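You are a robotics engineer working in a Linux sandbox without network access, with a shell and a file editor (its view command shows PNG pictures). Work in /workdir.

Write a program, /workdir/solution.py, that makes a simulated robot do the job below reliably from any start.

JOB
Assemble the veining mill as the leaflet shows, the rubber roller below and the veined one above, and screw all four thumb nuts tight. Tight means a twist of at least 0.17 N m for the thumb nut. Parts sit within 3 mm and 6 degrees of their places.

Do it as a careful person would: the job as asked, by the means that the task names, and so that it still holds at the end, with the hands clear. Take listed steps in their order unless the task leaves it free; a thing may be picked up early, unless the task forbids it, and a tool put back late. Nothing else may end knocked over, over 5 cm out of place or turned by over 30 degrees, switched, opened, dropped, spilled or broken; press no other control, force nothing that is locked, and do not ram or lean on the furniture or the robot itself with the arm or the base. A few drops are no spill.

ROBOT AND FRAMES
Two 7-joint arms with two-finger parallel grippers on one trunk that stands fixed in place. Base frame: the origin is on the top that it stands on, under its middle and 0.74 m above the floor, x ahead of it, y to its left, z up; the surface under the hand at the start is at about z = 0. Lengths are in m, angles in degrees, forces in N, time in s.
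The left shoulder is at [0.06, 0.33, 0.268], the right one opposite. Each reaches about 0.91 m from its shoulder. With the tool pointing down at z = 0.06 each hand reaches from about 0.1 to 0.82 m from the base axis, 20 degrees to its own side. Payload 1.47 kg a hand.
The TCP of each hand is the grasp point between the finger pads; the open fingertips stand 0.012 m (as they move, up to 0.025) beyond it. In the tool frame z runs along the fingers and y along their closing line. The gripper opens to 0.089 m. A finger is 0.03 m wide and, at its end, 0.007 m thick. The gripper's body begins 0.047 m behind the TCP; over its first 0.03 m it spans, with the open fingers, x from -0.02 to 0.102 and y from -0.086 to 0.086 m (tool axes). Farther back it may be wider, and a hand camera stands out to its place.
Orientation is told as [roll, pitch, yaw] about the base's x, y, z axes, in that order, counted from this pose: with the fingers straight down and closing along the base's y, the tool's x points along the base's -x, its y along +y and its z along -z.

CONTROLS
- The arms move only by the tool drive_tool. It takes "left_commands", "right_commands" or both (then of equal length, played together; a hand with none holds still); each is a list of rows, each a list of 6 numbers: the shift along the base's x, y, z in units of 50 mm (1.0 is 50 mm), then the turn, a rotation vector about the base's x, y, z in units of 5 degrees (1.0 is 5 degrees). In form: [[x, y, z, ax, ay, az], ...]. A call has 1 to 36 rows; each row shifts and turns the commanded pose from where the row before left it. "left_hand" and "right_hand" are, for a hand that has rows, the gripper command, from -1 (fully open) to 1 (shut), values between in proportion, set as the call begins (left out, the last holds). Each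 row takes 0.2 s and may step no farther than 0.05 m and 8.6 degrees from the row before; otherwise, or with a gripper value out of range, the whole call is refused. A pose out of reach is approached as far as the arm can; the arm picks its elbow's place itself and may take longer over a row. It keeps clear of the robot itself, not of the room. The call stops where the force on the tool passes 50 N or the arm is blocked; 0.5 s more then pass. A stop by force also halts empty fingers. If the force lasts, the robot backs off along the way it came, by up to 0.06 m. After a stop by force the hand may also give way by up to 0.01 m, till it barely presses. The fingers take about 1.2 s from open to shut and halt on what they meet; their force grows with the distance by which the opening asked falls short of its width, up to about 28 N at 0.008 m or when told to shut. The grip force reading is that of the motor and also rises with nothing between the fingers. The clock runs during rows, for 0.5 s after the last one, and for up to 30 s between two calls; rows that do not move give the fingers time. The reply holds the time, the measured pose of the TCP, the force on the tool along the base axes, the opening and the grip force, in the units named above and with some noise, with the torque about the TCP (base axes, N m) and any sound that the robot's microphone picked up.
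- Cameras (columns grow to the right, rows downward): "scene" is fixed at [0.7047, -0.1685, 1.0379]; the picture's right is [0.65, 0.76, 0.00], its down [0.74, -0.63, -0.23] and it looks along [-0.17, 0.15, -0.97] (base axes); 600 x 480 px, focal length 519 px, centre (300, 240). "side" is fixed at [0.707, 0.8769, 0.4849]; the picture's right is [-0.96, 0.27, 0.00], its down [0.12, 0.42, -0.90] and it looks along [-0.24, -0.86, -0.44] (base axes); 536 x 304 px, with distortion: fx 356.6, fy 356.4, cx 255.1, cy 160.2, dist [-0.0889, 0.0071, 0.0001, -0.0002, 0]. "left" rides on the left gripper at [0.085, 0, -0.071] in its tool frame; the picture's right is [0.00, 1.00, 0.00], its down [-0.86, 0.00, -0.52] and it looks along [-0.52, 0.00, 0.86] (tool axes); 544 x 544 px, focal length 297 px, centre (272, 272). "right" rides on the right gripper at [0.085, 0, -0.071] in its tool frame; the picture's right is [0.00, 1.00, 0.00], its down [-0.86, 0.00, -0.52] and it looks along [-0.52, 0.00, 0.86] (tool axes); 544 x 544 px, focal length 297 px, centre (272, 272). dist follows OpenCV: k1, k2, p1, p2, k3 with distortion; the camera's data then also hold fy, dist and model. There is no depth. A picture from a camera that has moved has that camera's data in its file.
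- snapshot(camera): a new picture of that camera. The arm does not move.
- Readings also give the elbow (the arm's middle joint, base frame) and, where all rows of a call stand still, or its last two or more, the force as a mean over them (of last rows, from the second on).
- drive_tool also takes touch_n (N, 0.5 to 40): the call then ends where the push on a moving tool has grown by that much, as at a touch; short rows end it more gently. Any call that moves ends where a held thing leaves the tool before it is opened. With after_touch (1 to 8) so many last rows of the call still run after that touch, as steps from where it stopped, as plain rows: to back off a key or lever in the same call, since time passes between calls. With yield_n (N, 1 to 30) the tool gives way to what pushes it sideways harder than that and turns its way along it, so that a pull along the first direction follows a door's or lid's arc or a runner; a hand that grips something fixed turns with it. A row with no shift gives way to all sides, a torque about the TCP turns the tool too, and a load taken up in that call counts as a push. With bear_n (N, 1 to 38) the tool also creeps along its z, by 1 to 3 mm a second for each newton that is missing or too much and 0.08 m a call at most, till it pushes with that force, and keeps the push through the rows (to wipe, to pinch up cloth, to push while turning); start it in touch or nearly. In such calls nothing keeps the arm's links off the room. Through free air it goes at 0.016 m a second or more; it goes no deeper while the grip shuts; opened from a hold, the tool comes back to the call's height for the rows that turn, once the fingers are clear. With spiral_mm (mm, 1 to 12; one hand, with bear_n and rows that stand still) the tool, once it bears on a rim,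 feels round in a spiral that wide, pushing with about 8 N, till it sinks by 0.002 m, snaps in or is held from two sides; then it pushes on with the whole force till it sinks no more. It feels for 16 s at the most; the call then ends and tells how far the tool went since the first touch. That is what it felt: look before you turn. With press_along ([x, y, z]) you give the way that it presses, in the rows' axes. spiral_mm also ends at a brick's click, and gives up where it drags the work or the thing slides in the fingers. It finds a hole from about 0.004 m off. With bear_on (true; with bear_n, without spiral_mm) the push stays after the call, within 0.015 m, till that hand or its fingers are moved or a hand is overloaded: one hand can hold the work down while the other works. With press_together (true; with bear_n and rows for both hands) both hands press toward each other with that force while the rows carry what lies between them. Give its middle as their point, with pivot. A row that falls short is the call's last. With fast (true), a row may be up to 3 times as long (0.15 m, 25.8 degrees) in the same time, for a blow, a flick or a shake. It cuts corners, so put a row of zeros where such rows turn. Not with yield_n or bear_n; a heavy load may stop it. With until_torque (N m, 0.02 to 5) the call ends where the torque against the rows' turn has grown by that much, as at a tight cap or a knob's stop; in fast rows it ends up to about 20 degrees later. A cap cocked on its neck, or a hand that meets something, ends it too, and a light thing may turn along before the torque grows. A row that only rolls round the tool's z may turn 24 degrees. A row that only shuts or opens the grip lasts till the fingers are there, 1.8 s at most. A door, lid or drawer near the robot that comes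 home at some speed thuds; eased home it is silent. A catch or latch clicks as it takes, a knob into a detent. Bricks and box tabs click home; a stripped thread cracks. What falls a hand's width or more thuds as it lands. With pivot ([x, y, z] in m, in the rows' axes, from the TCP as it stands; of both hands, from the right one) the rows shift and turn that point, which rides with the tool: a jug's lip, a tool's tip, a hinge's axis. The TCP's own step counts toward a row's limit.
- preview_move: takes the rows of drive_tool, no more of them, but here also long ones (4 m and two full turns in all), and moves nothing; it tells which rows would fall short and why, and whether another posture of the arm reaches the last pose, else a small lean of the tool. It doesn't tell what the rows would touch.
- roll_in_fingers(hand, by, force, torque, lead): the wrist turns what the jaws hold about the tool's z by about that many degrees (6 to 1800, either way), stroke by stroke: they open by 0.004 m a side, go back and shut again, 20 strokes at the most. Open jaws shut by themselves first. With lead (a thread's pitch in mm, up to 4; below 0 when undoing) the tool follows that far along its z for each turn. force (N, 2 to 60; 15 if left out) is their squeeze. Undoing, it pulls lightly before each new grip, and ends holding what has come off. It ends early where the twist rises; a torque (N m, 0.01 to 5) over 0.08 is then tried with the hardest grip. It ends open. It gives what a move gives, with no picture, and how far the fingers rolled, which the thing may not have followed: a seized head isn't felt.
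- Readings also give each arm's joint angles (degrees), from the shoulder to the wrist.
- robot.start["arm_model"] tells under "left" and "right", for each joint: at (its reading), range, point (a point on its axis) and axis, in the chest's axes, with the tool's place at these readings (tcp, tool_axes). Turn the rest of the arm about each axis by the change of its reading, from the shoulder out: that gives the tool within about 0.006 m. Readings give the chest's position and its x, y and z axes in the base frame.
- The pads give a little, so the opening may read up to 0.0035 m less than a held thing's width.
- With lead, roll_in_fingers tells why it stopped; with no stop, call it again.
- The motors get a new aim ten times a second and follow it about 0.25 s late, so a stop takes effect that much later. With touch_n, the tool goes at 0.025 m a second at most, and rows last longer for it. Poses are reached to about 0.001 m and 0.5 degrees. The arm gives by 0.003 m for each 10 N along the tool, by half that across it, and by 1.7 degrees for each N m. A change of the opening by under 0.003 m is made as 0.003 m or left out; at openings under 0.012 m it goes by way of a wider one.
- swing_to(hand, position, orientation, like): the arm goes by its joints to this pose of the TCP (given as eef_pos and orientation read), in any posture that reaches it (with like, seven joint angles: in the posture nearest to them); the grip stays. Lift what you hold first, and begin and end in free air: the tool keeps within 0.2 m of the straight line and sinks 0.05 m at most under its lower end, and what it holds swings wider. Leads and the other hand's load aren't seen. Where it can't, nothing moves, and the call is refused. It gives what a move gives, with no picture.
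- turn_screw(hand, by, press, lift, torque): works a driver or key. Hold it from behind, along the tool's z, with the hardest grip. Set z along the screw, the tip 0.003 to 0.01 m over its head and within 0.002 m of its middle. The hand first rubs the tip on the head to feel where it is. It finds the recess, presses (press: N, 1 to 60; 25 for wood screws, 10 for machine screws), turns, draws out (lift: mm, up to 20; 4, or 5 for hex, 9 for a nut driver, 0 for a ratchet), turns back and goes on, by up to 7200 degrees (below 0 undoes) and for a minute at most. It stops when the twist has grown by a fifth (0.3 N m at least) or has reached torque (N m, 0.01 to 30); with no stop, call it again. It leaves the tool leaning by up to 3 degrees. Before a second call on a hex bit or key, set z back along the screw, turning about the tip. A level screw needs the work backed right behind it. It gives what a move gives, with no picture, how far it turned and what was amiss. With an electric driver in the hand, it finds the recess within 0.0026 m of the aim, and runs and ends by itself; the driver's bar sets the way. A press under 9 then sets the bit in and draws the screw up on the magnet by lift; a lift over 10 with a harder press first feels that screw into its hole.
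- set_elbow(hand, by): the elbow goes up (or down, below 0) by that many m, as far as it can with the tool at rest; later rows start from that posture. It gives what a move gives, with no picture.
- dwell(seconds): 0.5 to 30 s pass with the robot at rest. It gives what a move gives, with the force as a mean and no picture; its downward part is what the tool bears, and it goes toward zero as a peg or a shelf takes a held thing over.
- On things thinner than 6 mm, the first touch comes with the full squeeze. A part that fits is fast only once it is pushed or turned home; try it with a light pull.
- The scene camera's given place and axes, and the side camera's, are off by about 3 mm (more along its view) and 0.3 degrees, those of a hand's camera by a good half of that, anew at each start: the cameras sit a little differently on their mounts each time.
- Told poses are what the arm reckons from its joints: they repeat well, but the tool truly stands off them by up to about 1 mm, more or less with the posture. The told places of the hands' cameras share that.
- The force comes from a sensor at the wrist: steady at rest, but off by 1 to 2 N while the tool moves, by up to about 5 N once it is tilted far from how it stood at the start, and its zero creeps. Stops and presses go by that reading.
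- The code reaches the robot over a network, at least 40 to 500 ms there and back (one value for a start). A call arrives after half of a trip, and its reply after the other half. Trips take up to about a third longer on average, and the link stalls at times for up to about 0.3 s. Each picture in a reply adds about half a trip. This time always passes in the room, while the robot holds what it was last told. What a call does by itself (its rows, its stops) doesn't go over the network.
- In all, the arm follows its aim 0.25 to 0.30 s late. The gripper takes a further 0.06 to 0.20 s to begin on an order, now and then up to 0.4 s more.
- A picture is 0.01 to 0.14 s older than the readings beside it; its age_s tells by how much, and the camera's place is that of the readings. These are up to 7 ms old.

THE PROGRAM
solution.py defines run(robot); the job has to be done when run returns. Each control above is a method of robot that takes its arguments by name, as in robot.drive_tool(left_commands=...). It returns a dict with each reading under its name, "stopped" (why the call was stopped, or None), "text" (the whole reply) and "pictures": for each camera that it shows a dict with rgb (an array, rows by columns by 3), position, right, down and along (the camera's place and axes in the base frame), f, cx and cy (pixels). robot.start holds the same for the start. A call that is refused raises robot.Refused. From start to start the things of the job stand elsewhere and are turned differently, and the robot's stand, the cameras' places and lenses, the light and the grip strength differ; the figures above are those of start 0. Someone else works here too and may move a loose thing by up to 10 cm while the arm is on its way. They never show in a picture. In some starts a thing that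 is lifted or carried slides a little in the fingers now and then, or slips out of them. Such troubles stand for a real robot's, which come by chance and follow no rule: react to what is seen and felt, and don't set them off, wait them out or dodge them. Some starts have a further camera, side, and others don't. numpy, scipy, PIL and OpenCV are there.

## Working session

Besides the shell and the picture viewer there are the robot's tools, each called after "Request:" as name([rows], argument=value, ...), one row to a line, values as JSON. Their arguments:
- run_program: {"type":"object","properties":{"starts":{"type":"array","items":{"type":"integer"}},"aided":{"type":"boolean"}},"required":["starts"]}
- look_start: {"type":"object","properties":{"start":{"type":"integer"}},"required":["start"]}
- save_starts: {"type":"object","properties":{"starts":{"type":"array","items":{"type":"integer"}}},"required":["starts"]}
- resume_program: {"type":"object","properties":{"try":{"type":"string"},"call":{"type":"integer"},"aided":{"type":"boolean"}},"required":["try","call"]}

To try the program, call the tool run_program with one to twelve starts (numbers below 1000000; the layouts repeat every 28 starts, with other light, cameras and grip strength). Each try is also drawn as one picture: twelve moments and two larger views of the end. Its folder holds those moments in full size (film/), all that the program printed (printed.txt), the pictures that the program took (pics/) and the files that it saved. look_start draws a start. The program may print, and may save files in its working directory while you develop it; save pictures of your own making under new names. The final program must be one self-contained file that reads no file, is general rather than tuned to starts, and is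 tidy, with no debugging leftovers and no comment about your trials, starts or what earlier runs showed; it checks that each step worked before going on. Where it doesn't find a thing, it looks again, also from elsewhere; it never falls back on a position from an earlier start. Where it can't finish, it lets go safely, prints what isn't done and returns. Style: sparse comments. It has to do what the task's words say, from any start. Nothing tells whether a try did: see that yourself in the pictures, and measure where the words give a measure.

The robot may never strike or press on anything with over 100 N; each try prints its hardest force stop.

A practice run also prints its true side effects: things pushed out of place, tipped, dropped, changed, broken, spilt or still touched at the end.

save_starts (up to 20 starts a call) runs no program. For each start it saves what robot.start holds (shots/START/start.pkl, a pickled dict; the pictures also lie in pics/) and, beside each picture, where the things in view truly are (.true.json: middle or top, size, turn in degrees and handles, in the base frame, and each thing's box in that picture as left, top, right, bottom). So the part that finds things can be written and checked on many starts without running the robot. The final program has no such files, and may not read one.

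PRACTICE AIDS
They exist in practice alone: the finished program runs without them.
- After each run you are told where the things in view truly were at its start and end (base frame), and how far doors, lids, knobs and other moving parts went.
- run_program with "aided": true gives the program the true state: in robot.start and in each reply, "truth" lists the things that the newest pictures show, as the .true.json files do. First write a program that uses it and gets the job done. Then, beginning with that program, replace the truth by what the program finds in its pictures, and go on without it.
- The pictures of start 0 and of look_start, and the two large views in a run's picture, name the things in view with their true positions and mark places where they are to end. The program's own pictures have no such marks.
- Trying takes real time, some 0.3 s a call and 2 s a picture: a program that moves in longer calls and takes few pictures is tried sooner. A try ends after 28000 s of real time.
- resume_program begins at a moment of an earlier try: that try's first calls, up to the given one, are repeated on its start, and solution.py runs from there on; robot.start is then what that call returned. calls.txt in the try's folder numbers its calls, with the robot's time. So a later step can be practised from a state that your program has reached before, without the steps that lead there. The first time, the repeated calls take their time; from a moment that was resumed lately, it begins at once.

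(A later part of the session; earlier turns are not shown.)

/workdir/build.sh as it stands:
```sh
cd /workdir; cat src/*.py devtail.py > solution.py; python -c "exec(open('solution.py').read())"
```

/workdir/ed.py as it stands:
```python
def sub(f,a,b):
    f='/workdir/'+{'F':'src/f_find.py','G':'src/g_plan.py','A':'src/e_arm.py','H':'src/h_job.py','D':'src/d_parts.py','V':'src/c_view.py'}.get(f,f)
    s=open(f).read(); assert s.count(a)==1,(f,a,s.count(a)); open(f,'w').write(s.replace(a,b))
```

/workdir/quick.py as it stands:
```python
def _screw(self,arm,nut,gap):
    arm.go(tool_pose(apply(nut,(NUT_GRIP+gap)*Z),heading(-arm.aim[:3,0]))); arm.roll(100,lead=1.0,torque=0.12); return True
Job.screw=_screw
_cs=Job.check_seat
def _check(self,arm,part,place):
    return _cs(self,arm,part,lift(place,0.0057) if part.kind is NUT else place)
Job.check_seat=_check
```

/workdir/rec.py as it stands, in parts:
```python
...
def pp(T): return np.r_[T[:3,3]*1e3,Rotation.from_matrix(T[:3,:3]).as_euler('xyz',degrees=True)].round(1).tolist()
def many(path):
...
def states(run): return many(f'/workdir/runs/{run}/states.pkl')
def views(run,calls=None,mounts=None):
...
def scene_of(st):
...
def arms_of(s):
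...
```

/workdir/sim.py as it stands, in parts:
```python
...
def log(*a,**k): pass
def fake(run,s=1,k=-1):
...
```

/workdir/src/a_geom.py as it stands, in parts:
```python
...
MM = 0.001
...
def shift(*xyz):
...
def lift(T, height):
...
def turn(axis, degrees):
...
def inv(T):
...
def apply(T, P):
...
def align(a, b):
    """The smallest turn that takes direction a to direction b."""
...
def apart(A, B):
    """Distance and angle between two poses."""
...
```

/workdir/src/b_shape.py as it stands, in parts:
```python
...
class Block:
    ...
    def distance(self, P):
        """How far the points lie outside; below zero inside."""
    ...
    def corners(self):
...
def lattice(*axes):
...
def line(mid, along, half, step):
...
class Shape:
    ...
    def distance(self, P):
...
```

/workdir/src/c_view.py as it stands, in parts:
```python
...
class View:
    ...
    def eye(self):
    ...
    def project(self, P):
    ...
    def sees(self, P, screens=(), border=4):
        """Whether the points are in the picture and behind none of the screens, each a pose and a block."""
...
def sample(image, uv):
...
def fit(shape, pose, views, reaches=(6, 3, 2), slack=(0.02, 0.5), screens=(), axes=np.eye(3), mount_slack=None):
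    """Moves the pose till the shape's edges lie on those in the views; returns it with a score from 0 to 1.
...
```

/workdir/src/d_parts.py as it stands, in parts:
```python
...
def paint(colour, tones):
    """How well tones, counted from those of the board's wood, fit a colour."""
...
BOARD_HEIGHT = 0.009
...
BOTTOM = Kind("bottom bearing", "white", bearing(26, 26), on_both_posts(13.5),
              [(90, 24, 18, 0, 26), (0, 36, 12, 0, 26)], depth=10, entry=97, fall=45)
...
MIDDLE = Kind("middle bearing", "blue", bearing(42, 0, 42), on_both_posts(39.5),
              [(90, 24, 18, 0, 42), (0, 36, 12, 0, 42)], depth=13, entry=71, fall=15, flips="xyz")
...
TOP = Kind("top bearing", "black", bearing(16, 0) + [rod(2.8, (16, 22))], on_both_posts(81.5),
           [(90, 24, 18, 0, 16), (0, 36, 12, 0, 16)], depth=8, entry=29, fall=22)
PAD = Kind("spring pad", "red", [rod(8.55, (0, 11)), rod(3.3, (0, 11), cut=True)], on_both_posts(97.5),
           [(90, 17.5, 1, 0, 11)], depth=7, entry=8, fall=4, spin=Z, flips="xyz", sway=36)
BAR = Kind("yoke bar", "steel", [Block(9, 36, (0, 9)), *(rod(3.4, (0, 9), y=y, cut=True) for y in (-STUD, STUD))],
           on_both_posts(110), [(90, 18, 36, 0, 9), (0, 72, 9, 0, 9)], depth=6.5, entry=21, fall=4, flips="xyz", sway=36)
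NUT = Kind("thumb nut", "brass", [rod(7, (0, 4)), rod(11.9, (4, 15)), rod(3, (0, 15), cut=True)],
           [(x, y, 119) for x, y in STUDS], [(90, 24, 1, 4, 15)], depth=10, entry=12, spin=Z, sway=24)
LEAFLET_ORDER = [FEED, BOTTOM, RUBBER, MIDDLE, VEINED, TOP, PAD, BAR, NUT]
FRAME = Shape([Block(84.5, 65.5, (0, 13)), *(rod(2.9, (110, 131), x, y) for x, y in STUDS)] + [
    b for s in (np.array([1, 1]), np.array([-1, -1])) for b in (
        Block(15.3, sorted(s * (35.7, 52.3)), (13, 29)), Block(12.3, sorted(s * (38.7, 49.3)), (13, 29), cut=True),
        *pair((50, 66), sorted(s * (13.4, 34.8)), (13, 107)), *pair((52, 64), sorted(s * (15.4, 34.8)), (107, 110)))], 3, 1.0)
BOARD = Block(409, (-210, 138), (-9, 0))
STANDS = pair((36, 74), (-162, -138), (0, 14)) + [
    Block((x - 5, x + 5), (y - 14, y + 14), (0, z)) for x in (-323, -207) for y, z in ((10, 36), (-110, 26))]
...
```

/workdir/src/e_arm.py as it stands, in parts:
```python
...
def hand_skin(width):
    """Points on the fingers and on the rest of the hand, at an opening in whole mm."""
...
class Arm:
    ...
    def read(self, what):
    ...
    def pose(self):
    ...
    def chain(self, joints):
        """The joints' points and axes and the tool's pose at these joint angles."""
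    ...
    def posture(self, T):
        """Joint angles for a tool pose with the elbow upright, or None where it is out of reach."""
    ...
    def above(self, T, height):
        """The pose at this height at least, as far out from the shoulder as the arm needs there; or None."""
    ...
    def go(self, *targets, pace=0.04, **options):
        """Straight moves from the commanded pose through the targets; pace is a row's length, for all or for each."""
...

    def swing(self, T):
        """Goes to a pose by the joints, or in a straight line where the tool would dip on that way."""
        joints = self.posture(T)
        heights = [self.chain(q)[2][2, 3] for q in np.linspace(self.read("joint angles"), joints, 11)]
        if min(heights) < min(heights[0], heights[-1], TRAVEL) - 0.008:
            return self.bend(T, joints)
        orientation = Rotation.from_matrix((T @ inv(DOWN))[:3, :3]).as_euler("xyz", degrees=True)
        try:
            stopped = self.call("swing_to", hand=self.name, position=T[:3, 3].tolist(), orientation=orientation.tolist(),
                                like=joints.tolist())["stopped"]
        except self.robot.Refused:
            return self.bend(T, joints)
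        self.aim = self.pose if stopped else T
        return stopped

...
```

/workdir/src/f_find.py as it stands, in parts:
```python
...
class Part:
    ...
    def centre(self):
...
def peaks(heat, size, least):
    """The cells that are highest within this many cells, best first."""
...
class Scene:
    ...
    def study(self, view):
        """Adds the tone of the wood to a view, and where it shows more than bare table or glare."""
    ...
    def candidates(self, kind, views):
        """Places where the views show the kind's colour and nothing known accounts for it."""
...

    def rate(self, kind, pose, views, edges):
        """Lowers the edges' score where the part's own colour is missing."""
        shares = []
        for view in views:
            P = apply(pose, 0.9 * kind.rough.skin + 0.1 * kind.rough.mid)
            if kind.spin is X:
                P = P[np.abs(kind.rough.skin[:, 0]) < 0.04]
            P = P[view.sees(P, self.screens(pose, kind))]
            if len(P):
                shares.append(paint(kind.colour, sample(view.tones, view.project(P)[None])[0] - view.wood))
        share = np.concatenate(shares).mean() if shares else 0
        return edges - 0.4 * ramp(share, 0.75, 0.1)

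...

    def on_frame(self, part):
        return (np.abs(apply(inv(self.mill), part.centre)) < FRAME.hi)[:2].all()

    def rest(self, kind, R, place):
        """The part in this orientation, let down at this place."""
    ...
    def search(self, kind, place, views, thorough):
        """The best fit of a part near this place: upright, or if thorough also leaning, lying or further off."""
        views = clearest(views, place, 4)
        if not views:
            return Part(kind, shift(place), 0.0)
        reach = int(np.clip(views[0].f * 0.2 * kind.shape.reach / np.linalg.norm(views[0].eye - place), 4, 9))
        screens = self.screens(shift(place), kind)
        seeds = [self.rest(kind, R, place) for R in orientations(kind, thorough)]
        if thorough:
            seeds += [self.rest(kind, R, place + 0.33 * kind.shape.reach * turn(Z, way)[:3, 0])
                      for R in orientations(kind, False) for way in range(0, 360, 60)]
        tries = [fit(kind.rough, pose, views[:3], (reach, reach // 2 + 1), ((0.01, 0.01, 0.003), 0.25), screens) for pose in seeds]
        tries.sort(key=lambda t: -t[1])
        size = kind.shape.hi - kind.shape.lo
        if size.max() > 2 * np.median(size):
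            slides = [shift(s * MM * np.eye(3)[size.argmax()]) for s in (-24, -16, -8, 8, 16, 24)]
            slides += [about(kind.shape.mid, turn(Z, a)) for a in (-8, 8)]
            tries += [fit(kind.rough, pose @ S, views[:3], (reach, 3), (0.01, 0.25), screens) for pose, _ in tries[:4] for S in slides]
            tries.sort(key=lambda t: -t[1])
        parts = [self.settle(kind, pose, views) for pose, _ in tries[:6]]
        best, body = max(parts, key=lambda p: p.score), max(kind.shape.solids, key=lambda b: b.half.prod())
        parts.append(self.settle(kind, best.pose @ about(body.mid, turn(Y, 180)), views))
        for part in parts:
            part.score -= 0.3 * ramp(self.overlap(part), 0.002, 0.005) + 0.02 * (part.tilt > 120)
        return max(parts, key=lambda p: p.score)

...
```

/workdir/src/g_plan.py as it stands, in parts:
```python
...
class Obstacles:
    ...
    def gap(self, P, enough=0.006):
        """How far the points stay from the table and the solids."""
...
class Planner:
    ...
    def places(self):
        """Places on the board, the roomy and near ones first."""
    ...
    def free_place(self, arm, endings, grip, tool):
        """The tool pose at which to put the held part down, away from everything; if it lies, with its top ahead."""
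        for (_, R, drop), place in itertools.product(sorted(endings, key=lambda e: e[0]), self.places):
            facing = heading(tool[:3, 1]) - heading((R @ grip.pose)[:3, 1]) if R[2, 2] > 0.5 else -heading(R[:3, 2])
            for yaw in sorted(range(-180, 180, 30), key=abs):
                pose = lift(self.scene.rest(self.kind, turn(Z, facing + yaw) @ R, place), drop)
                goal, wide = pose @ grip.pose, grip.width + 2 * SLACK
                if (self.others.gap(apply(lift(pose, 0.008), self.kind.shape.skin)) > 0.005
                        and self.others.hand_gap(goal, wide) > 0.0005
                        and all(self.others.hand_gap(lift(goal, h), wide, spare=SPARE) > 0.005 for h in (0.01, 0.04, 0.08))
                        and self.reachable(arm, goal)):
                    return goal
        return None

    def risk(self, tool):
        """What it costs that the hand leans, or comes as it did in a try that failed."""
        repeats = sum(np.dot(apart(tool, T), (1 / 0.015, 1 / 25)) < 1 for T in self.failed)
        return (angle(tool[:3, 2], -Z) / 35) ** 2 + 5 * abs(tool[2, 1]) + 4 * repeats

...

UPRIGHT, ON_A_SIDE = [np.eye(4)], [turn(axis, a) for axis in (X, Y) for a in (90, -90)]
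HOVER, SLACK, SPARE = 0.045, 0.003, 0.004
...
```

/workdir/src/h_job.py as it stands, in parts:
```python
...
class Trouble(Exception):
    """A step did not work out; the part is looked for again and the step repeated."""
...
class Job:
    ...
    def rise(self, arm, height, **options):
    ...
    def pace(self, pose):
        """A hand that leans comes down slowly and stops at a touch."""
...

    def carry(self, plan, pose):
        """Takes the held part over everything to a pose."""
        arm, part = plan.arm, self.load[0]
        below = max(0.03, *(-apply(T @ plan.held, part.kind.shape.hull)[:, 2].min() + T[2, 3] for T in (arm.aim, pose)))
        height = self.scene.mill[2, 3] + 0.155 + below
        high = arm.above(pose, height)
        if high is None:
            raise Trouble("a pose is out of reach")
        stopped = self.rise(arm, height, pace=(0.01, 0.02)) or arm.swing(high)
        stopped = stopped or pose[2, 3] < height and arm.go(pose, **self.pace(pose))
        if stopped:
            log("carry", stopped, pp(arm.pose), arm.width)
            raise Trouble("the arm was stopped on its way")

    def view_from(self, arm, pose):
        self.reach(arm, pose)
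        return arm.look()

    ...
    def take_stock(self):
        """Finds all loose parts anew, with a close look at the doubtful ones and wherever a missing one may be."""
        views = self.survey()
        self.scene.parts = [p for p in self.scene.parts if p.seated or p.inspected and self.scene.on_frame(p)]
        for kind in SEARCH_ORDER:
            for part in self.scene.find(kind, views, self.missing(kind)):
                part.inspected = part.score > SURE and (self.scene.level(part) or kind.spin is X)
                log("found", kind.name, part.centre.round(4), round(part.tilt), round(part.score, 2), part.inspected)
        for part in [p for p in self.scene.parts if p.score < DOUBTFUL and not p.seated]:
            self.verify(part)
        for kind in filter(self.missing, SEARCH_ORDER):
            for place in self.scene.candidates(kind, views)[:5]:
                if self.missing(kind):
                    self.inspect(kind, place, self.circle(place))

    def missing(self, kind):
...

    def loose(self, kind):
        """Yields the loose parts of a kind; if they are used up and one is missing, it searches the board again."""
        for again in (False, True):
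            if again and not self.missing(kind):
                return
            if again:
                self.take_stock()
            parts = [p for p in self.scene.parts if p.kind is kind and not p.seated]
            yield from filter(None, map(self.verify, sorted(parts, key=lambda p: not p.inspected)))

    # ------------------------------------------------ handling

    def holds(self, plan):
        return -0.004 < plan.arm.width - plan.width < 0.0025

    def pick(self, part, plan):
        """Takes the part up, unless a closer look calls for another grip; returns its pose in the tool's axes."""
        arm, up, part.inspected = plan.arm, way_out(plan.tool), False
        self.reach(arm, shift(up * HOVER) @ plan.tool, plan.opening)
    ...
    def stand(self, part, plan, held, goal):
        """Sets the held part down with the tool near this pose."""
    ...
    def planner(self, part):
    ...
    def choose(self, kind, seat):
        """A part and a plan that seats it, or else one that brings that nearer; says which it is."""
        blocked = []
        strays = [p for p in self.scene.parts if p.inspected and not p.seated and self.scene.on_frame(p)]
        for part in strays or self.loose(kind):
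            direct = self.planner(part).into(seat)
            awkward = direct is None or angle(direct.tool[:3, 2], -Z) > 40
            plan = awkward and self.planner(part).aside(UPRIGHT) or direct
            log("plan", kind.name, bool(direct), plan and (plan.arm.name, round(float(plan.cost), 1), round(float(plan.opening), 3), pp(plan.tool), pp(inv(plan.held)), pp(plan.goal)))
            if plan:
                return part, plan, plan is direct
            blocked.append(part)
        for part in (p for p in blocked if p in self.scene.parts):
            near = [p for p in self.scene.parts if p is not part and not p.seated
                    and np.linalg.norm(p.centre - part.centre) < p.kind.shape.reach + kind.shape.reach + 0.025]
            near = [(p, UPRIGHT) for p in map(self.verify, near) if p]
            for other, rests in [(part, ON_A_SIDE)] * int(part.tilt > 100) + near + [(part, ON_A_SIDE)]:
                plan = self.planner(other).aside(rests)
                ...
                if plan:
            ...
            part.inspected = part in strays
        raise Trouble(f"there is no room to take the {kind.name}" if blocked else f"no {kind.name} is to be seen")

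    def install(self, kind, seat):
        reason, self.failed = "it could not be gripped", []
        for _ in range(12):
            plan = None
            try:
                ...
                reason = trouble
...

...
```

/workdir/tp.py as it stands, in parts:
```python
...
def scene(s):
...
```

View /workdir/v/a.png

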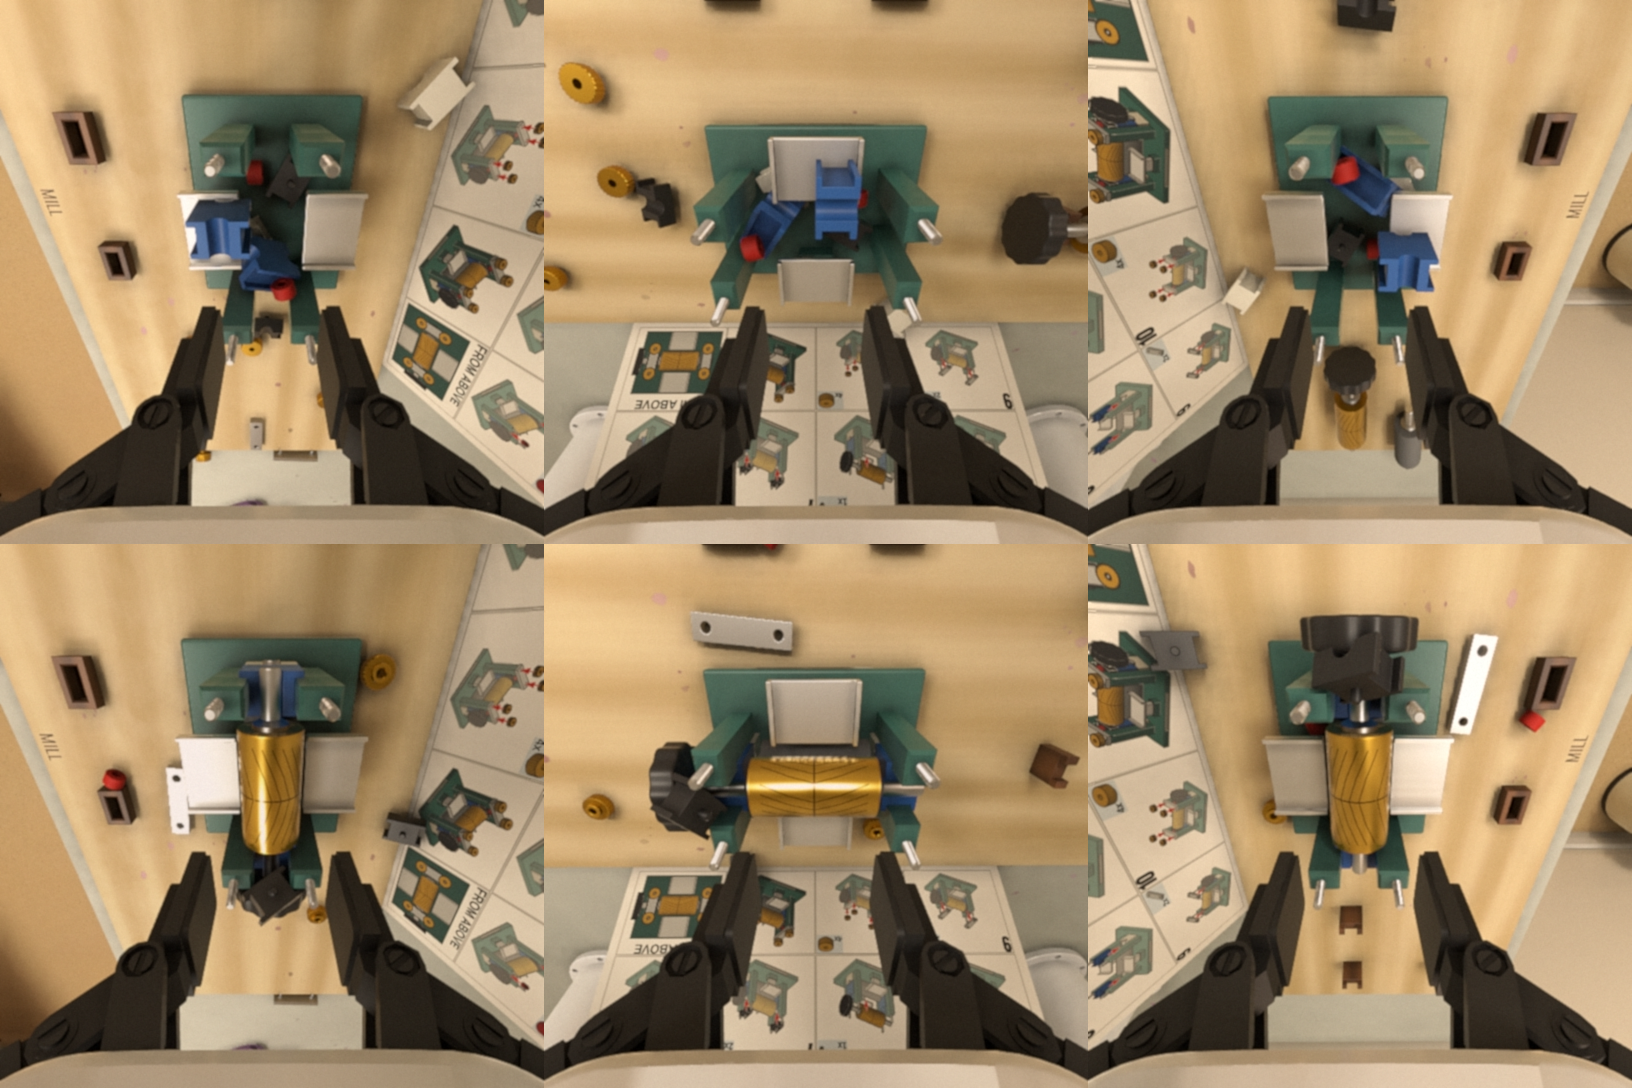

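```bash
cd /workdir && sed -n 220,226p runs/029_start1/calls.txt | cut -c1-400; ls runs/029_start1 | head -20
```

```text
220 366.5 s drive_tool
221 368.5 s drive_tool
222 371.5 s drive_tool
223 373.0 s swing_to
224 374.2 s drive_tool
225 375.2 s drive_tool
226 379.6 s swing_to
calls.txt
film
film.png
log.txt
o001.jpg
o002.jpg
o003.jpg
o004.jpg
o005.jpg
o006.jpg
o007.jpg
o008.jpg
o009.jpg
o010.jpg
o011.jpg
o012.jpg
o013.jpg
o014.jpg
o015.jpg
o016.jpg
```

```bash
cd /workdir && cat > t.py <<'E'
exec(open("/workdir/rec.py").read())
L,R=arms_of(11)
def P(x,y,z,yaw): return shift(x*MM,y*MM,z*MM)@turn(Z,yaw)@turn(X,180)
for arm,A,B,S in ((R,P(361.6,-310.3,220,56.4),P(424.5,-3.7,220,89.9),(429,-72.9,220.2,84.1)),(L,P(581.8,200.8,194,62),P(398.4,-38.7,194,0),(462.6,13,195.7,17.7)),(R,P(535.1,-245.4,204,90.1),P(426,19.9,204,90),(468.4,-41.7,203.4,91.3))):
    way=[arm.chain(q)[2] for q in np.linspace(arm.posture(A),arm.posture(B),200)]
    T=min(way,key=lambda T:np.linalg.norm(T[:3,3]*1e3-S[:3])); line=np.linspace(A[:3,3],B[:3,3],200)*1e3
    print(pp(T),S,'straight off',np.linalg.norm(line-S[:3],axis=1).min())
E
python t.py
```

```text
[433.4, -71.0, 229.5, 180.0, -0.0, 83.7] (429, -72.9, 220.2, 84.1) straight off 18.33144414381668
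[461.5, 14.2, 194.2, -180.0, 0.0, 17.1] (462.6, 13, 195.7, 17.7) straight off 19.61481386494638
[468.6, -41.1, 204.0, -180.0, 0.0, 90.0] (468.4, -41.7, 203.4, 91.3) straight off 15.802392818731759
```

```bash
cd /workdir && cp -r src bak/src_029 && python - <<'E'
from ed import sub
sub('G','''    def risk(self, tool):''','''    def low_leg(self, plan, pose):
        """How far toward a pose the held part can go just above the loose parts: that tool pose, or None."""
        arm, mill, start = plan.arm, self.scene.mill, plan.arm.aim
        load = np.vstack([apply(plan.held, self.kind.shape.skin), *hand_skin(round(plan.width / MM))])
        height = self.scene.clutter(but=self.part) + 0.025 - min((load @ T[2, :3]).min() for T in (start, pose))
        goal = apply(pose @ plan.held, self.kind.shape.mid)
        ends, first = [goal], arm.above(start, height)
        if self.scene.on_frame(goal):
            ways = np.array([turn(Z, a)[:3, 0] for a in range(-195, 16, 15)])
            ring = apply(mill, ways / np.abs(ways).max(1, keepdims=True) * (FRAME.hi + self.kind.shape.reach + 0.03))
            ends = sorted([*ring, self.part.centre], key=lambda P: np.linalg.norm((P - goal)[:2]))
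            ends = itertools.takewhile(lambda P: np.linalg.norm((P - self.part.centre)[:2]) > 0.03, ends)
        for end in ends if first is not None else ():
            last = arm.above(shift(*(end - goal)[:2], height - pose[2, 3]) @ pose, height)
            if last is not None and all(self.others.gap(apply(T, load), 0.02) > 0.018 for T in arm.ways(first, last)):
                return last
        return None

    def risk(self, tool):''')
sub('A','''    def swing(self, T):''','''    def ways(self, A, B):
        """Poses that the tool may pass on a level swing, whether it goes by the joints or in a straight line."""
        for joints, place in zip(np.linspace(self.posture(A), self.posture(B), 17), np.linspace(A[:3, 3], B[:3, 3], 17)):
            T = self.chain(joints)[2]
            yield from (shift(place - T[:3, 3]) @ T, lift(T, place[2] - T[2, 3]))

    def swing(self, T):''')
sub('F','''    def on_frame(self, part):
        return (np.abs(apply(inv(self.mill), part.centre)) < FRAME.hi)[:2].all()
''','''    def on_frame(self, place):
        return (np.abs(apply(inv(self.mill), place)) < FRAME.hi)[:2].all()

    def clutter(self, but):
        """The height of the tallest loose part or stand."""
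        solids = [s for p in self.parts if p is not but and not p.seated for s in p.solids()]
        return max(apply(T, b.corners())[:, 2].max() for T, b in solids + [(self.mill, b) for b in STANDS])
''')
sub('H','p.inspected and self.scene.on_frame(p)]\n        for kind','p.inspected and self.scene.on_frame(p.centre)]\n        for kind')
sub('H','not p.seated and self.scene.on_frame(p)]','not p.seated and self.scene.on_frame(p.centre)]')
sub('H','''        """Takes the held part over everything to a pose."""
        arm, part = plan.arm, self.load[0]
        below = max(0.03, *(-apply(T @ plan.held, part.kind.shape.hull)[:, 2].min() + T[2, 3] for T in (arm.aim, pose)))
        height = self.scene.mill[2, 3] + 0.155 + below
        high = arm.above(pose, height)
        if high is None:
            raise Trouble("a pose is out of reach")
        stopped = self.rise(arm, height, pace=(0.01, 0.02)) or arm.swing(high)
        stopped = stopped or pose[2, 3] < height and arm.go(pose, **self.pace(pose))
        if stopped:
            log("carry", stopped, pp(arm.pose), arm.width)
            raise Trouble("the arm was stopped on its way")
''','''        """Takes the held part to a pose: low across the board, and high only to get over the mill."""
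        arm, part = plan.arm, self.load[0]
        below = max(0.03, *(-apply(T @ plan.held, part.kind.shape.hull)[:, 2].min() + T[2, 3] for T in (arm.aim, pose)))
        height = self.scene.mill[2, 3] + 0.155 + below
        low, high = self.planner(part).low_leg(plan, pose), arm.above(pose, height)
        if high is None:
            raise Trouble("a pose is out of reach")
        legs = [] if low is None else [(low[2, 3], low)]
        if low is None or self.scene.on_frame((pose @ plan.held)[:3, 3]):
            legs.append((height, high))
        log("legs", [pp(T) for _, T in legs])
        if (any(self.rise(arm, level, pace=(0.01, 0.02)) or arm.swing(end) for level, end in legs)
                or apart(arm.aim, pose)[0] > 0.0005 and arm.go(pose, **self.pace(pose))):
            log("carry", self.latest["stopped"], pp(arm.pose), arm.width)
            raise Trouble("the arm was stopped on its way")
''')
E
sh build.sh; cat > t.py <<'E'
exec(open("/workdir/sim.py").read().rsplit("if __"+"name__",1)[0])
import warnings; warnings.simplefilter('ignore')
for run in sys.argv[1:]:
    job=fake(run); sc=job.scene; out=[]
    for kind in LEAFLET_ORDER:
        for seat in kind.seats:
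            for n in range(5):
                part,plan,direct=job.choose(kind,seat); plan.arm.aim=plan.tool; t=time.time()
                low=job.planner(part).low_leg(plan,lift(plan.goal,0.03)); t=time.time()-t
                f=lambda P:(apply(inv(sc.mill),P)*1e3).round().astype(int).tolist()
                print(run[-2:],kind.name[:6],'D' if direct else 'A',f(part.centre)[:2],'->',None if low is None else f(apply(low@plan.held,part.kind.shape.mid)),'->',f((plan.goal@plan.held)[:3,3])[:2],f'{t:.2f}')
                if direct: part.pose=sc.mill@seat; part.seated=True; break
                T=plan.goal@plan.held; R=T.copy(); R[:3,3]=0
                k=np.abs(R[2,:3]).argmax(); R=align(R[:3,k]*np.sign(R[2,k]),Z)@R
                part.pose=sc.rest(part.kind,R,apply(T,part.kind.shape.mid))
E
OMP_NUM_THREADS=1 python t.py 021_start57 021_start67
```

```text
57 feed p D [-158, -201] -> [0, -139, 110] -> [0, -44] 0.02
57 feed p D [245, 69] -> [158, 37, 110] -> [0, 44] 0.06
57 bottom D [314, -194] -> [-140, -70, 97] -> [-58, 0] 0.11
57 bottom A [246, 147] -> [200, 20, 107] -> [200, 20] 0.03
57 bottom D [200, 20] -> [140, 0, 97] -> [58, 0] 0.04
57 rubber D [-266, -109] -> [0, -173, 104] -> [0, 0] 0.02
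57 middle D [359, -98] -> [-39, -126, 105] -> [-58, 0] 0.11
57 middle A [319, 150] -> [240, 20, 114] -> [240, 20] 0.04
57 middle D [240, 20] -> [145, 0, 105] -> [58, 0] 0.04
57 veined D [-324, 53] -> [-56, -189, 90] -> [0, 0] 0.08
57 top be D [199, -186] -> [-139, -69, 72] -> [-58, 0] 0.12
57 top be D [413, 79] -> [139, -69, 79] -> [58, 0] 0.10
57 spring D [319, -26] -> [0, -109, 66] -> [-58, 0] 0.14
57 spring D [332, 43] -> [128, -63, 66] -> [58, 0] 0.09
57 yoke b A [27, -93] -> None -> [160, -100] 0.02
57 yoke b D [160, -100] -> [-41, -133, 65] -> [-58, 0] 0.17
57 yoke b D [416, 127] -> [152, 36, 72] -> [58, 0] 0.04
57 thumb  D [79, -209] -> [-133, -66, 68] -> [-58, -26] 0.15
57 thumb  D [17, -220] -> [0, -114, 69] -> [-58, 26] 0.51
57 thumb  A [422, -86] -> [340, -80, 72] -> [337, -80] 0.02
57 thumb  D [340, -80] -> [133, -66, 68] -> [58, -26] 0.07
57 thumb  A [423, -30] -> [340, -40, 73] -> [337, -40] 0.02
57 thumb  D [340, -40] -> [133, -66, 68] -> [58, 26] 0.09
67 feed p D [-67, -125] -> [0, -139, 110] -> [0, -44] 0.02
67 feed p D [83, -185] -> [158, 37, 110] -> [0, 44] 0.06
67 bottom D [357, -208] -> [-140, -70, 97] -> [-58, 0] 0.09
67 bottom D [148, 85] -> [140, 0, 97] -> [58, 0] 0.08
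67 rubber D [-287, -141] -> [0, -173, 104] -> [0, 0] 0.02
67 middle D [-164, -169] -> [-145, 0, 105] -> [-58, 0] 0.05
67 middle D [223, 31] -> [145, 0, 105] -> [58, 0] 0.03
67 veined D [-300, 44] -> [0, -189, 90] -> [0, 0] 0.05
67 top be D [222, -40] -> [0, -120, 72] -> [-58, 0] 0.19
67 top be D [340, -14] -> [139, -69, 72] -> [58, 0] 0.11
67 spring D [74, 111] -> None -> [-58, 0] 0.32
67 spring D [139, -65] -> None -> [58, 0] 0.12
67 yoke b D [417, -81] -> [-41, -133, 69] -> [-58, 0] 0.09
67 yoke b A [388, 141] -> [320, 0, 67] -> [320, 0] 0.02
67 yoke b D [320, 0] -> [152, -36, 66] -> [58, 0] 0.04
67 thumb  D [182, -157] -> [-77, -114, 69] -> [-58, -26] 0.10
67 thumb  D [279, -100] -> [-77, -114, 69] -> [-58, 26] 0.12
67 thumb  D [245, -164] -> [133, -66, 69] -> [58, -26] 0.22
67 thumb  D [162, 18] -> None -> [58, 26] 0.06
```

```bash
cd /workdir && python - <<'E'
s=open('src/g_plan.py').read()
a=s.index('    def low_leg('); b=s.index('    def risk(')
s=s[:a]+'''    def route(self, plan, pose):
        """Legs, each a height and an end, that take the held part over a pose: low across the board, high only at the mill."""
        arm, mill, shape = plan.arm, self.scene.mill, self.kind.shape
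        load = np.vstack([apply(plan.held, shape.skin), *hand_skin(round(plan.width / MM))])
        below = -min((load @ T[2, :3]).min() for T in (arm.aim, pose))
        low, high = self.scene.clutter(but=self.part) + 0.025 + below, mill[2, 3] + 0.155 + max(0.03, below)
        here, goal = (apply(T @ plan.held, shape.mid) * (1, 1, 0) for T in (arm.aim, pose))
        ends, over, first = [goal], [(high, arm.above(pose, high))], arm.above(arm.aim, low)
        if self.scene.on_frame(goal):
            room = FRAME.hi + np.ptp(apply(inv(mill) @ pose @ plan.held, shape.hull), axis=0) / 2 + 0.035
            ways = np.array([turn(Z, a)[:3, 0] for a in range(-195, 16, 15)])
            ring = apply(mill, room * ways / np.abs(ways).max(1, keepdims=True)) * (1, 1, 0)
            ends = sorted([*ring, here], key=lambda P: np.linalg.norm(P - goal))
            ends = itertools.takewhile(lambda P: np.linalg.norm(P - here) > 0.03, ends)
        for end in ends if first is not None and arm.aim[2, 3] < low else ():
            last = arm.above(lift(shift(end - goal) @ pose, low - pose[2, 3]), low)
            if last is not None and all(self.others.gap(apply(T, load), 0.02) > 0.018 for T in arm.ways(first, last)):
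                return [(low, last)] + over * (end is not goal)
        return over

'''+s[b:]
open('src/g_plan.py','w').write(s)
s=open('src/h_job.py').read()
a=s.index('    def carry('); b=s.index('    def view_from(')
s=s[:a]+'''    def carry(self, plan, pose):
        arm, legs = plan.arm, self.planner(self.load[0]).route(plan, pose)
        if legs[-1][1] is None:
            raise Trouble("a pose is out of reach")
        log("legs", [pp(T) for _, T in legs])
        if (any(self.rise(arm, height, pace=(0.01, 0.02)) or arm.swing(end) for height, end in legs)
                or apart(arm.aim, pose)[0] > 0.0005 and arm.go(pose, **self.pace(pose))):
            log("carry", self.latest["stopped"], pp(arm.pose), arm.width)
            raise Trouble("the arm was stopped on its way")

'''+s[b:]
open('src/h_job.py','w').write(s)
s=open('t.py').read()
s=s.replace("low=job.planner(part).low_leg(plan,lift(plan.goal,0.03));","legs=job.planner(part).route(plan,lift(plan.goal,0.03)); low=legs[0][1] if len(legs)>1 or not direct else None;")
open('t.py','w').write(s)
E
sh build.sh; OMP_NUM_THREADS=1 python t.py 021_start57 021_start60
```

```text
57 feed p D [-158, -201] -> [0, -120, 110] -> [0, -44] 0.03
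57 feed p D [245, 69] -> [148, 32, 110] -> [0, 44] 0.07
57 bottom D [314, -194] -> [-131, -68, 97] -> [-58, 0] 0.10
57 bottom A [246, 147] -> [200, 20, 107] -> [200, 20] 0.03
57 bottom D [200, 20] -> [132, 0, 97] -> [58, 0] 0.04
57 rubber D [-266, -109] -> [0, -120, 104] -> [0, 0] 0.05
57 middle D [359, -98] -> [-76, -119, 105] -> [-58, 0] 0.10
57 middle A [319, 150] -> [240, 20, 114] -> [240, 20] 0.03
57 middle D [240, 20] -> [132, 0, 105] -> [58, 0] 0.04
57 veined D [-324, 53] -> [-117, -129, 90] -> [0, 0] 0.09
57 top be D [199, -186] -> [-76, -119, 72] -> [-58, 0] 0.13
57 top be D [413, 79] -> [132, -68, 79] -> [58, 0] 0.11
57 spring D [319, -26] -> [0, -109, 66] -> [-58, 0] 0.14
57 spring D [332, 43] -> [128, -63, 66] -> [58, 0] 0.08
57 yoke b A [27, -93] -> [160, -100, 170] -> [160, -100] 0.01
57 yoke b D [160, -100] -> [-74, -137, 65] -> [-58, 0] 0.14
57 yoke b D [416, 127] -> [129, -79, 72] -> [58, 0] 0.10
57 thumb  D [79, -209] -> [-131, -65, 68] -> [-58, -26] 0.13
57 thumb  D [17, -220] -> [0, -112, 69] -> [-58, 26] 0.53
57 thumb  A [422, -86] -> [340, -80, 72] -> [337, -80] 0.02
57 thumb  D [340, -80] -> [131, -65, 68] -> [58, -26] 0.07
57 thumb  A [423, -30] -> [340, -40, 73] -> [337, -40] 0.02
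57 thumb  D [340, -40] -> [131, -65, 68] -> [58, 26] 0.09
60 feed p D [177, -141] -> [0, -120, 110] -> [0, -44] 0.03
60 feed p D [-123, -174] -> [-148, 32, 110] -> [0, 44] 0.12
60 bottom D [304, -91] -> [-76, -119, 97] -> [-58, 0] 0.10
60 bottom D [366, 75] -> [131, 0, 97] -> [58, 0] 0.03
60 rubber D [-324, -167] -> [0, -120, 104] -> [0, 0] 0.04
60 middle D [178, 99] -> [76, -119, 105] -> [-58, 0] 0.37
60 middle D [270, -214] -> [131, 0, 107] -> [58, 0] 0.04
60 veined D [-185, -28] -> None -> [0, 0] 0.15
60 top be D [216, -6] -> [35, -119, 72] -> [-58, 0] 0.15
60 top be D [424, -111] -> [131, -68, 74] -> [58, 0] 0.09
60 spring D [146, -200] -> [-128, -63, 66] -> [-58, 0] 0.10
60 spring A [360, 155] -> [300, 0, 76] -> [303, 2] 0.02
60 spring D [300, 0] -> [128, -63, 67] -> [58, 0] 0.07
60 yoke b D [405, 27] -> [0, -137, 65] -> [-58, 0] 0.13
60 yoke b D [245, 108] -> [128, -79, 66] -> [58, 0] 0.11
60 thumb  D [308, 69] -> [76, -112, 68] -> [-58, -26] 0.16
60 thumb  D [222, -207] -> [-76, -112, 68] -> [-58, 26] 0.13
60 thumb  D [373, -203] -> [131, -30, 69] -> [58, -26] 0.07
60 thumb  D [75, 95] -> None -> [58, 26] 0.00
```

```bash
cd /workdir && python - <<'E'
from ed import sub
sub('G','''if R[2, 2] > 0.5 else''','''if abs(R[2, 2]) > 0.5 else''')
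sub('G','''UPRIGHT, ON_A_SIDE = [np.eye(4)], [turn(axis, a) for axis in (X, Y) for a in (90, -90)]''',
'''UPRIGHT, UPSIDE_DOWN = [np.eye(4)], [turn(X, 180)]
ON_A_SIDE = [turn(axis, a) for axis in (X, Y) for a in (90, -90)]''')
sub('H','''+ near + [(part, ON_A_SIDE)]:''','''+ near + [(part, ON_A_SIDE), (part, UPSIDE_DOWN)]:''')
sub('H','for _ in range(12):\n            plan = None','for _ in range(16):\n            plan = None')
sub('F','''    def rate(self, kind, pose, views, edges):''','''    def heights(self, places):
        """How far over the board the mill stands at these places."""
        columns = places[:, None] * (1, 1, 0) + np.outer(np.arange(0.16, 0, -0.002), Z)
        solids = [(self.mill, b) for b in FRAME.solids + [BOARD]] + [s for p in self.parts if p.seated for s in p.solids()]
        hit = np.min([b.distance(apply(inv(T), columns)) for T, b in solids], 0) < 0.0015
        return columns[0, hit.argmax(1), 2] - BOARD_HEIGHT

    def perches(self, kind, views):
        """Places on the mill itself where the views show the kind's colour."""
        grid = apply(self.mill, lattice(np.arange(-0.1, 0.101, 0.004), np.arange(-0.068, 0.069, 0.004), [0.4 * kind.shape.reach]))
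        grid[:, 2] += self.heights(grid)
        seen = np.array([view.sees(grid, self.solids()) for view in views])
        match = np.array([paint(kind.colour, sample(view.tones, view.project(grid)[None])[0] - view.wood) for view in views])
        heat = ndimage.gaussian_filter(((match * seen).sum(0) / (seen.sum(0) + 1)).reshape(51, -1), 1.5)
        return [grid.reshape(51, -1, 3)[i, j] for i, j in peaks(heat, 2, 0.25)]

    def rate(self, kind, pose, views, edges):''')
sub('F','''        tries = [fit(kind.rough, pose, views[:3], (reach, reach // 2 + 1)''','''        if self.on_frame(place):
            seeds = [lift(pose, self.heights(place[None])[0]) for pose in seeds]
        tries = [fit(kind.rough, pose, views[:3], (reach, reach // 2 + 1)''')
E
sh build.sh; cat > t.py <<'E'
exec(open("/workdir/rec.py").read())
for run,k,kinds in (('030_start63',2,[BOTTOM,MIDDLE,TOP,PAD]),('031_start63',8,[TOP,PAD,NUT,BAR,BOTTOM])):
    st=states('029_start63')[k]; sc=scene_of(st); sc.parts=[p for p in sc.parts if p.seated]
    recs=many(f'/workdir/runs/{run}/views.pkl'); truth={}
    vs=[v for v in views(run) if abs(v.tool[2,3]-0.199)<0.003][-10:]; vs=vs[5::2]
    for v in vs: sc.study(v)
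    for kind in kinds:
        t=time.time(); pl=sc.perches(kind,vs); print(run,kind.name,len(pl),f'{time.time()-t:.1f}s')
        for P in pl[:8]:
            t=time.time(); p=sc.search(kind,P,vs,True); print('    ',P.round(3),'->',p.centre.round(3),round(p.tilt),round(p.score,2),f'{time.time()-t:.1f}s',flush=True)
E
OMP_NUM_THREADS=1 python t.py
```

```text
030_start63 bottom bearing 2 0.3s
     [0.385 0.02  0.08 ] -> [0.39  0.02  0.083] 84 0.23 4.7s
     [0.469 0.04  0.08 ] -> [0.467 0.039 0.088] 7 0.14 4.2s
030_start63 middle bearing 2 0.3s
     [0.461 0.008 0.082] -> [0.457 0.009 0.091] 2 0.66 3.3s
     [0.433 0.052 0.034] -> [0.43  0.052 0.06 ] 66 0.34 3.0s
030_start63 top bearing 1 0.2s
     [ 0.413 -0.004  0.032] -> [ 0.411 -0.006  0.035] 1 0.4 3.6s
030_start63 spring pad 2 0.3s
     [ 0.437 -0.012  0.027] -> [ 0.438 -0.012  0.033] 88 0.52 0.3s
     [0.417 0.12  0.015] -> [0.415 0.112 0.016] 7 -0.08 0.2s
031_start63 top bearing 4 0.5s
     [0.425 0.092 0.106] -> [0.425 0.09  0.119] 60 0.54 4.6s
     [0.397 0.04  0.08 ] -> [0.409 0.047 0.084] 25 -0.21 4.0s
     [ 0.429 -0.032  0.106] -> [ 0.43  -0.031  0.105] 91 -0.2 4.3s
     [ 0.397 -0.     0.08 ] -> [ 0.412 -0.001  0.084] 4 -0.21 4.5s
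031_start63 spring pad 0 0.6s
031_start63 thumb nut 2 0.6s
     [ 0.429 -0.     0.117] -> [ 0.429 -0.     0.126] 86 0.19 0.7s
     [0.425 0.044 0.117] -> [0.427 0.042 0.125] 95 0.21 0.6s
031_start63 yoke bar 2 0.6s
     [0.469 0.024 0.085] -> [0.478 0.014 0.07 ] 15 0.17 3.9s
     [0.381 0.02  0.085] -> [0.372 0.028 0.07 ] 20 0.14 3.8s
031_start63 bottom bearing 2 0.6s
     [0.469 0.024 0.08 ] -> [0.465 0.029 0.082] 119 0.16 4.7s
     [0.377 0.02  0.08 ] -> [0.383 0.01  0.082] 22 0.13 4.9s
```

```bash
cd /workdir && python - <<'E'
from ed import sub
s=open('src/h_job.py').read()
a=s.index('    def loose('); b=s.index('    # ------------------------------------------------ handling')
s=s[:a]+'''    def loose(self, kind):
        """The loose parts of a kind with their poses known well; if one is missing, it searches everywhere again."""
        def verified():
            return list(filter(None, map(self.verify, [p for p in self.scene.parts if p.kind is kind and not p.seated])))

        parts = verified()
        if not self.missing(kind):
            return parts
        self.take_stock()
        return verified()

'''+s[b:]
open('src/h_job.py','w').write(s)
sub('H','''        blocked = []
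        strays = [p for p in self.scene.parts if p.inspected and not p.seated and self.scene.on_frame(p.centre)]
        for part in strays or self.loose(kind):
''','''        parts = self.loose(kind)
        strays = [p for p in parts if self.scene.on_frame(p.centre)]
        for part in strays or parts:
''')
sub('H','''                return part, plan, plan is direct
            blocked.append(part)
        for part in (p for p in blocked if p in self.scene.parts):
''','''                return part, plan, plan is direct
        for part in strays or parts:
''')
sub('H','''if blocked else f"no {kind.name} is to be seen")''','''if parts else f"no {kind.name} is to be seen")''')
sub('H','''            for place in self.scene.candidates(kind, views)[:5]:''','''            for place in self.scene.perches(kind, views)[:3] + self.scene.candidates(kind, views)[:5]:''')
E
sh build.sh; sed -n '/def choose/,/def install/p' src/h_job.py; cat > t.py <<'E'
exec(open("/workdir/rec.py").read())
for run,k,kinds in (('030_start63',2,[BOTTOM,MIDDLE,TOP,PAD]),('031_start63',8,[TOP,PAD,NUT,BAR,BOTTOM])):
    st=states('029_start63')[k]; sc=scene_of(st); sc.parts=[p for p in sc.parts if p.seated]
    vs=views(run)[-12:]
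    for v in vs: sc.study(v)
    for kind in kinds:
        t=time.time(); pl=sc.perches(kind,vs); print(run,kind.name,[P.round(3).tolist() for P in pl],f'{time.time()-t:.1f}s')
E
OMP_NUM_THREADS=1 python t.py
```

```text
    def choose(self, kind, seat):
        """A part and a plan that seats it, or else one that brings that nearer; says which it is."""
        parts = self.loose(kind)
        strays = [p for p in parts if self.scene.on_frame(p.centre)]
        for part in strays or parts:
            direct = self.planner(part).into(seat)
            awkward = direct is None or angle(direct.tool[:3, 2], -Z) > 40
            plan = awkward and self.planner(part).aside(UPRIGHT) or direct
            log("plan", kind.name, bool(direct), plan and (plan.arm.name, round(float(plan.cost), 1), round(float(plan.opening), 3), pp(plan.tool), pp(inv(plan.held)), pp(plan.goal)))
            if plan:
                return part, plan, plan is direct
        for part in strays or parts:
            near = [p for p in self.scene.parts if p is not part and not p.seated
                    and np.linalg.norm(p.centre - part.centre) < p.kind.shape.reach + kind.shape.reach + 0.025]
            near = [(p, UPRIGHT) for p in map(self.verify, near) if p]
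            for other, rests in [(part, ON_A_SIDE)] * int(part.tilt > 100) + near + [(part, ON_A_SIDE), (part, UPSIDE_DOWN)]:
                plan = self.planner(other).aside(rests)
                log("detour", other.kind.name, len(rests), plan and (plan.arm.name, round(float(plan.cost), 1), pp(plan.tool), pp(inv(plan.held)), pp(plan.goal)))
                if plan:
                    return other, plan, False
            part.inspected = part in strays
        raise Trouble(f"there is no room to take the {kind.name}" if parts else f"no {kind.name} is to be seen")

    def install(self, kind, seat):
030_start63 bottom bearing [[0.385, 0.02, 0.08], [0.477, 0.036, 0.08], [0.493, -0.016, 0.02], [0.485, 0.0, 0.08], [0.401, -0.04, 0.15]] 0.4s
030_start63 middle bearing [[0.465, 0.008, 0.082], [0.433, 0.052, 0.034], [0.393, 0.06, 0.034]] 0.4s
030_start63 top bearing [[0.417, -0.008, 0.032], [0.437, 0.032, 0.032], [0.473, 0.04, 0.08], [0.493, 0.008, 0.02]] 0.4s
030_start63 spring pad [[0.437, -0.012, 0.027]] 0.4s
031_start63 top bearing [[0.429, 0.1, 0.13], [0.493, 0.04, 0.02], [0.397, 0.044, 0.08], [0.429, -0.028, 0.106], [0.453, 0.02, 0.08]] 0.7s
031_start63 spring pad [] 0.6s
031_start63 thumb nut [[0.437, -0.0, 0.115], [0.433, 0.024, 0.117]] 0.7s
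031_start63 yoke bar [[0.477, 0.024, 0.085], [0.385, 0.016, 0.085], [0.401, -0.036, 0.155], [0.425, -0.032, 0.111], [0.425, -0.004, 0.125]] 0.6s
031_start63 bottom bearing [[0.381, 0.02, 0.08], [0.477, 0.024, 0.08], [0.401, -0.04, 0.15], [0.417, 0.004, 0.12]] 0.6s
```

```bash
cd /workdir && sh build.sh && cat quick.py >> solution.py
```

```text
(no output)
```

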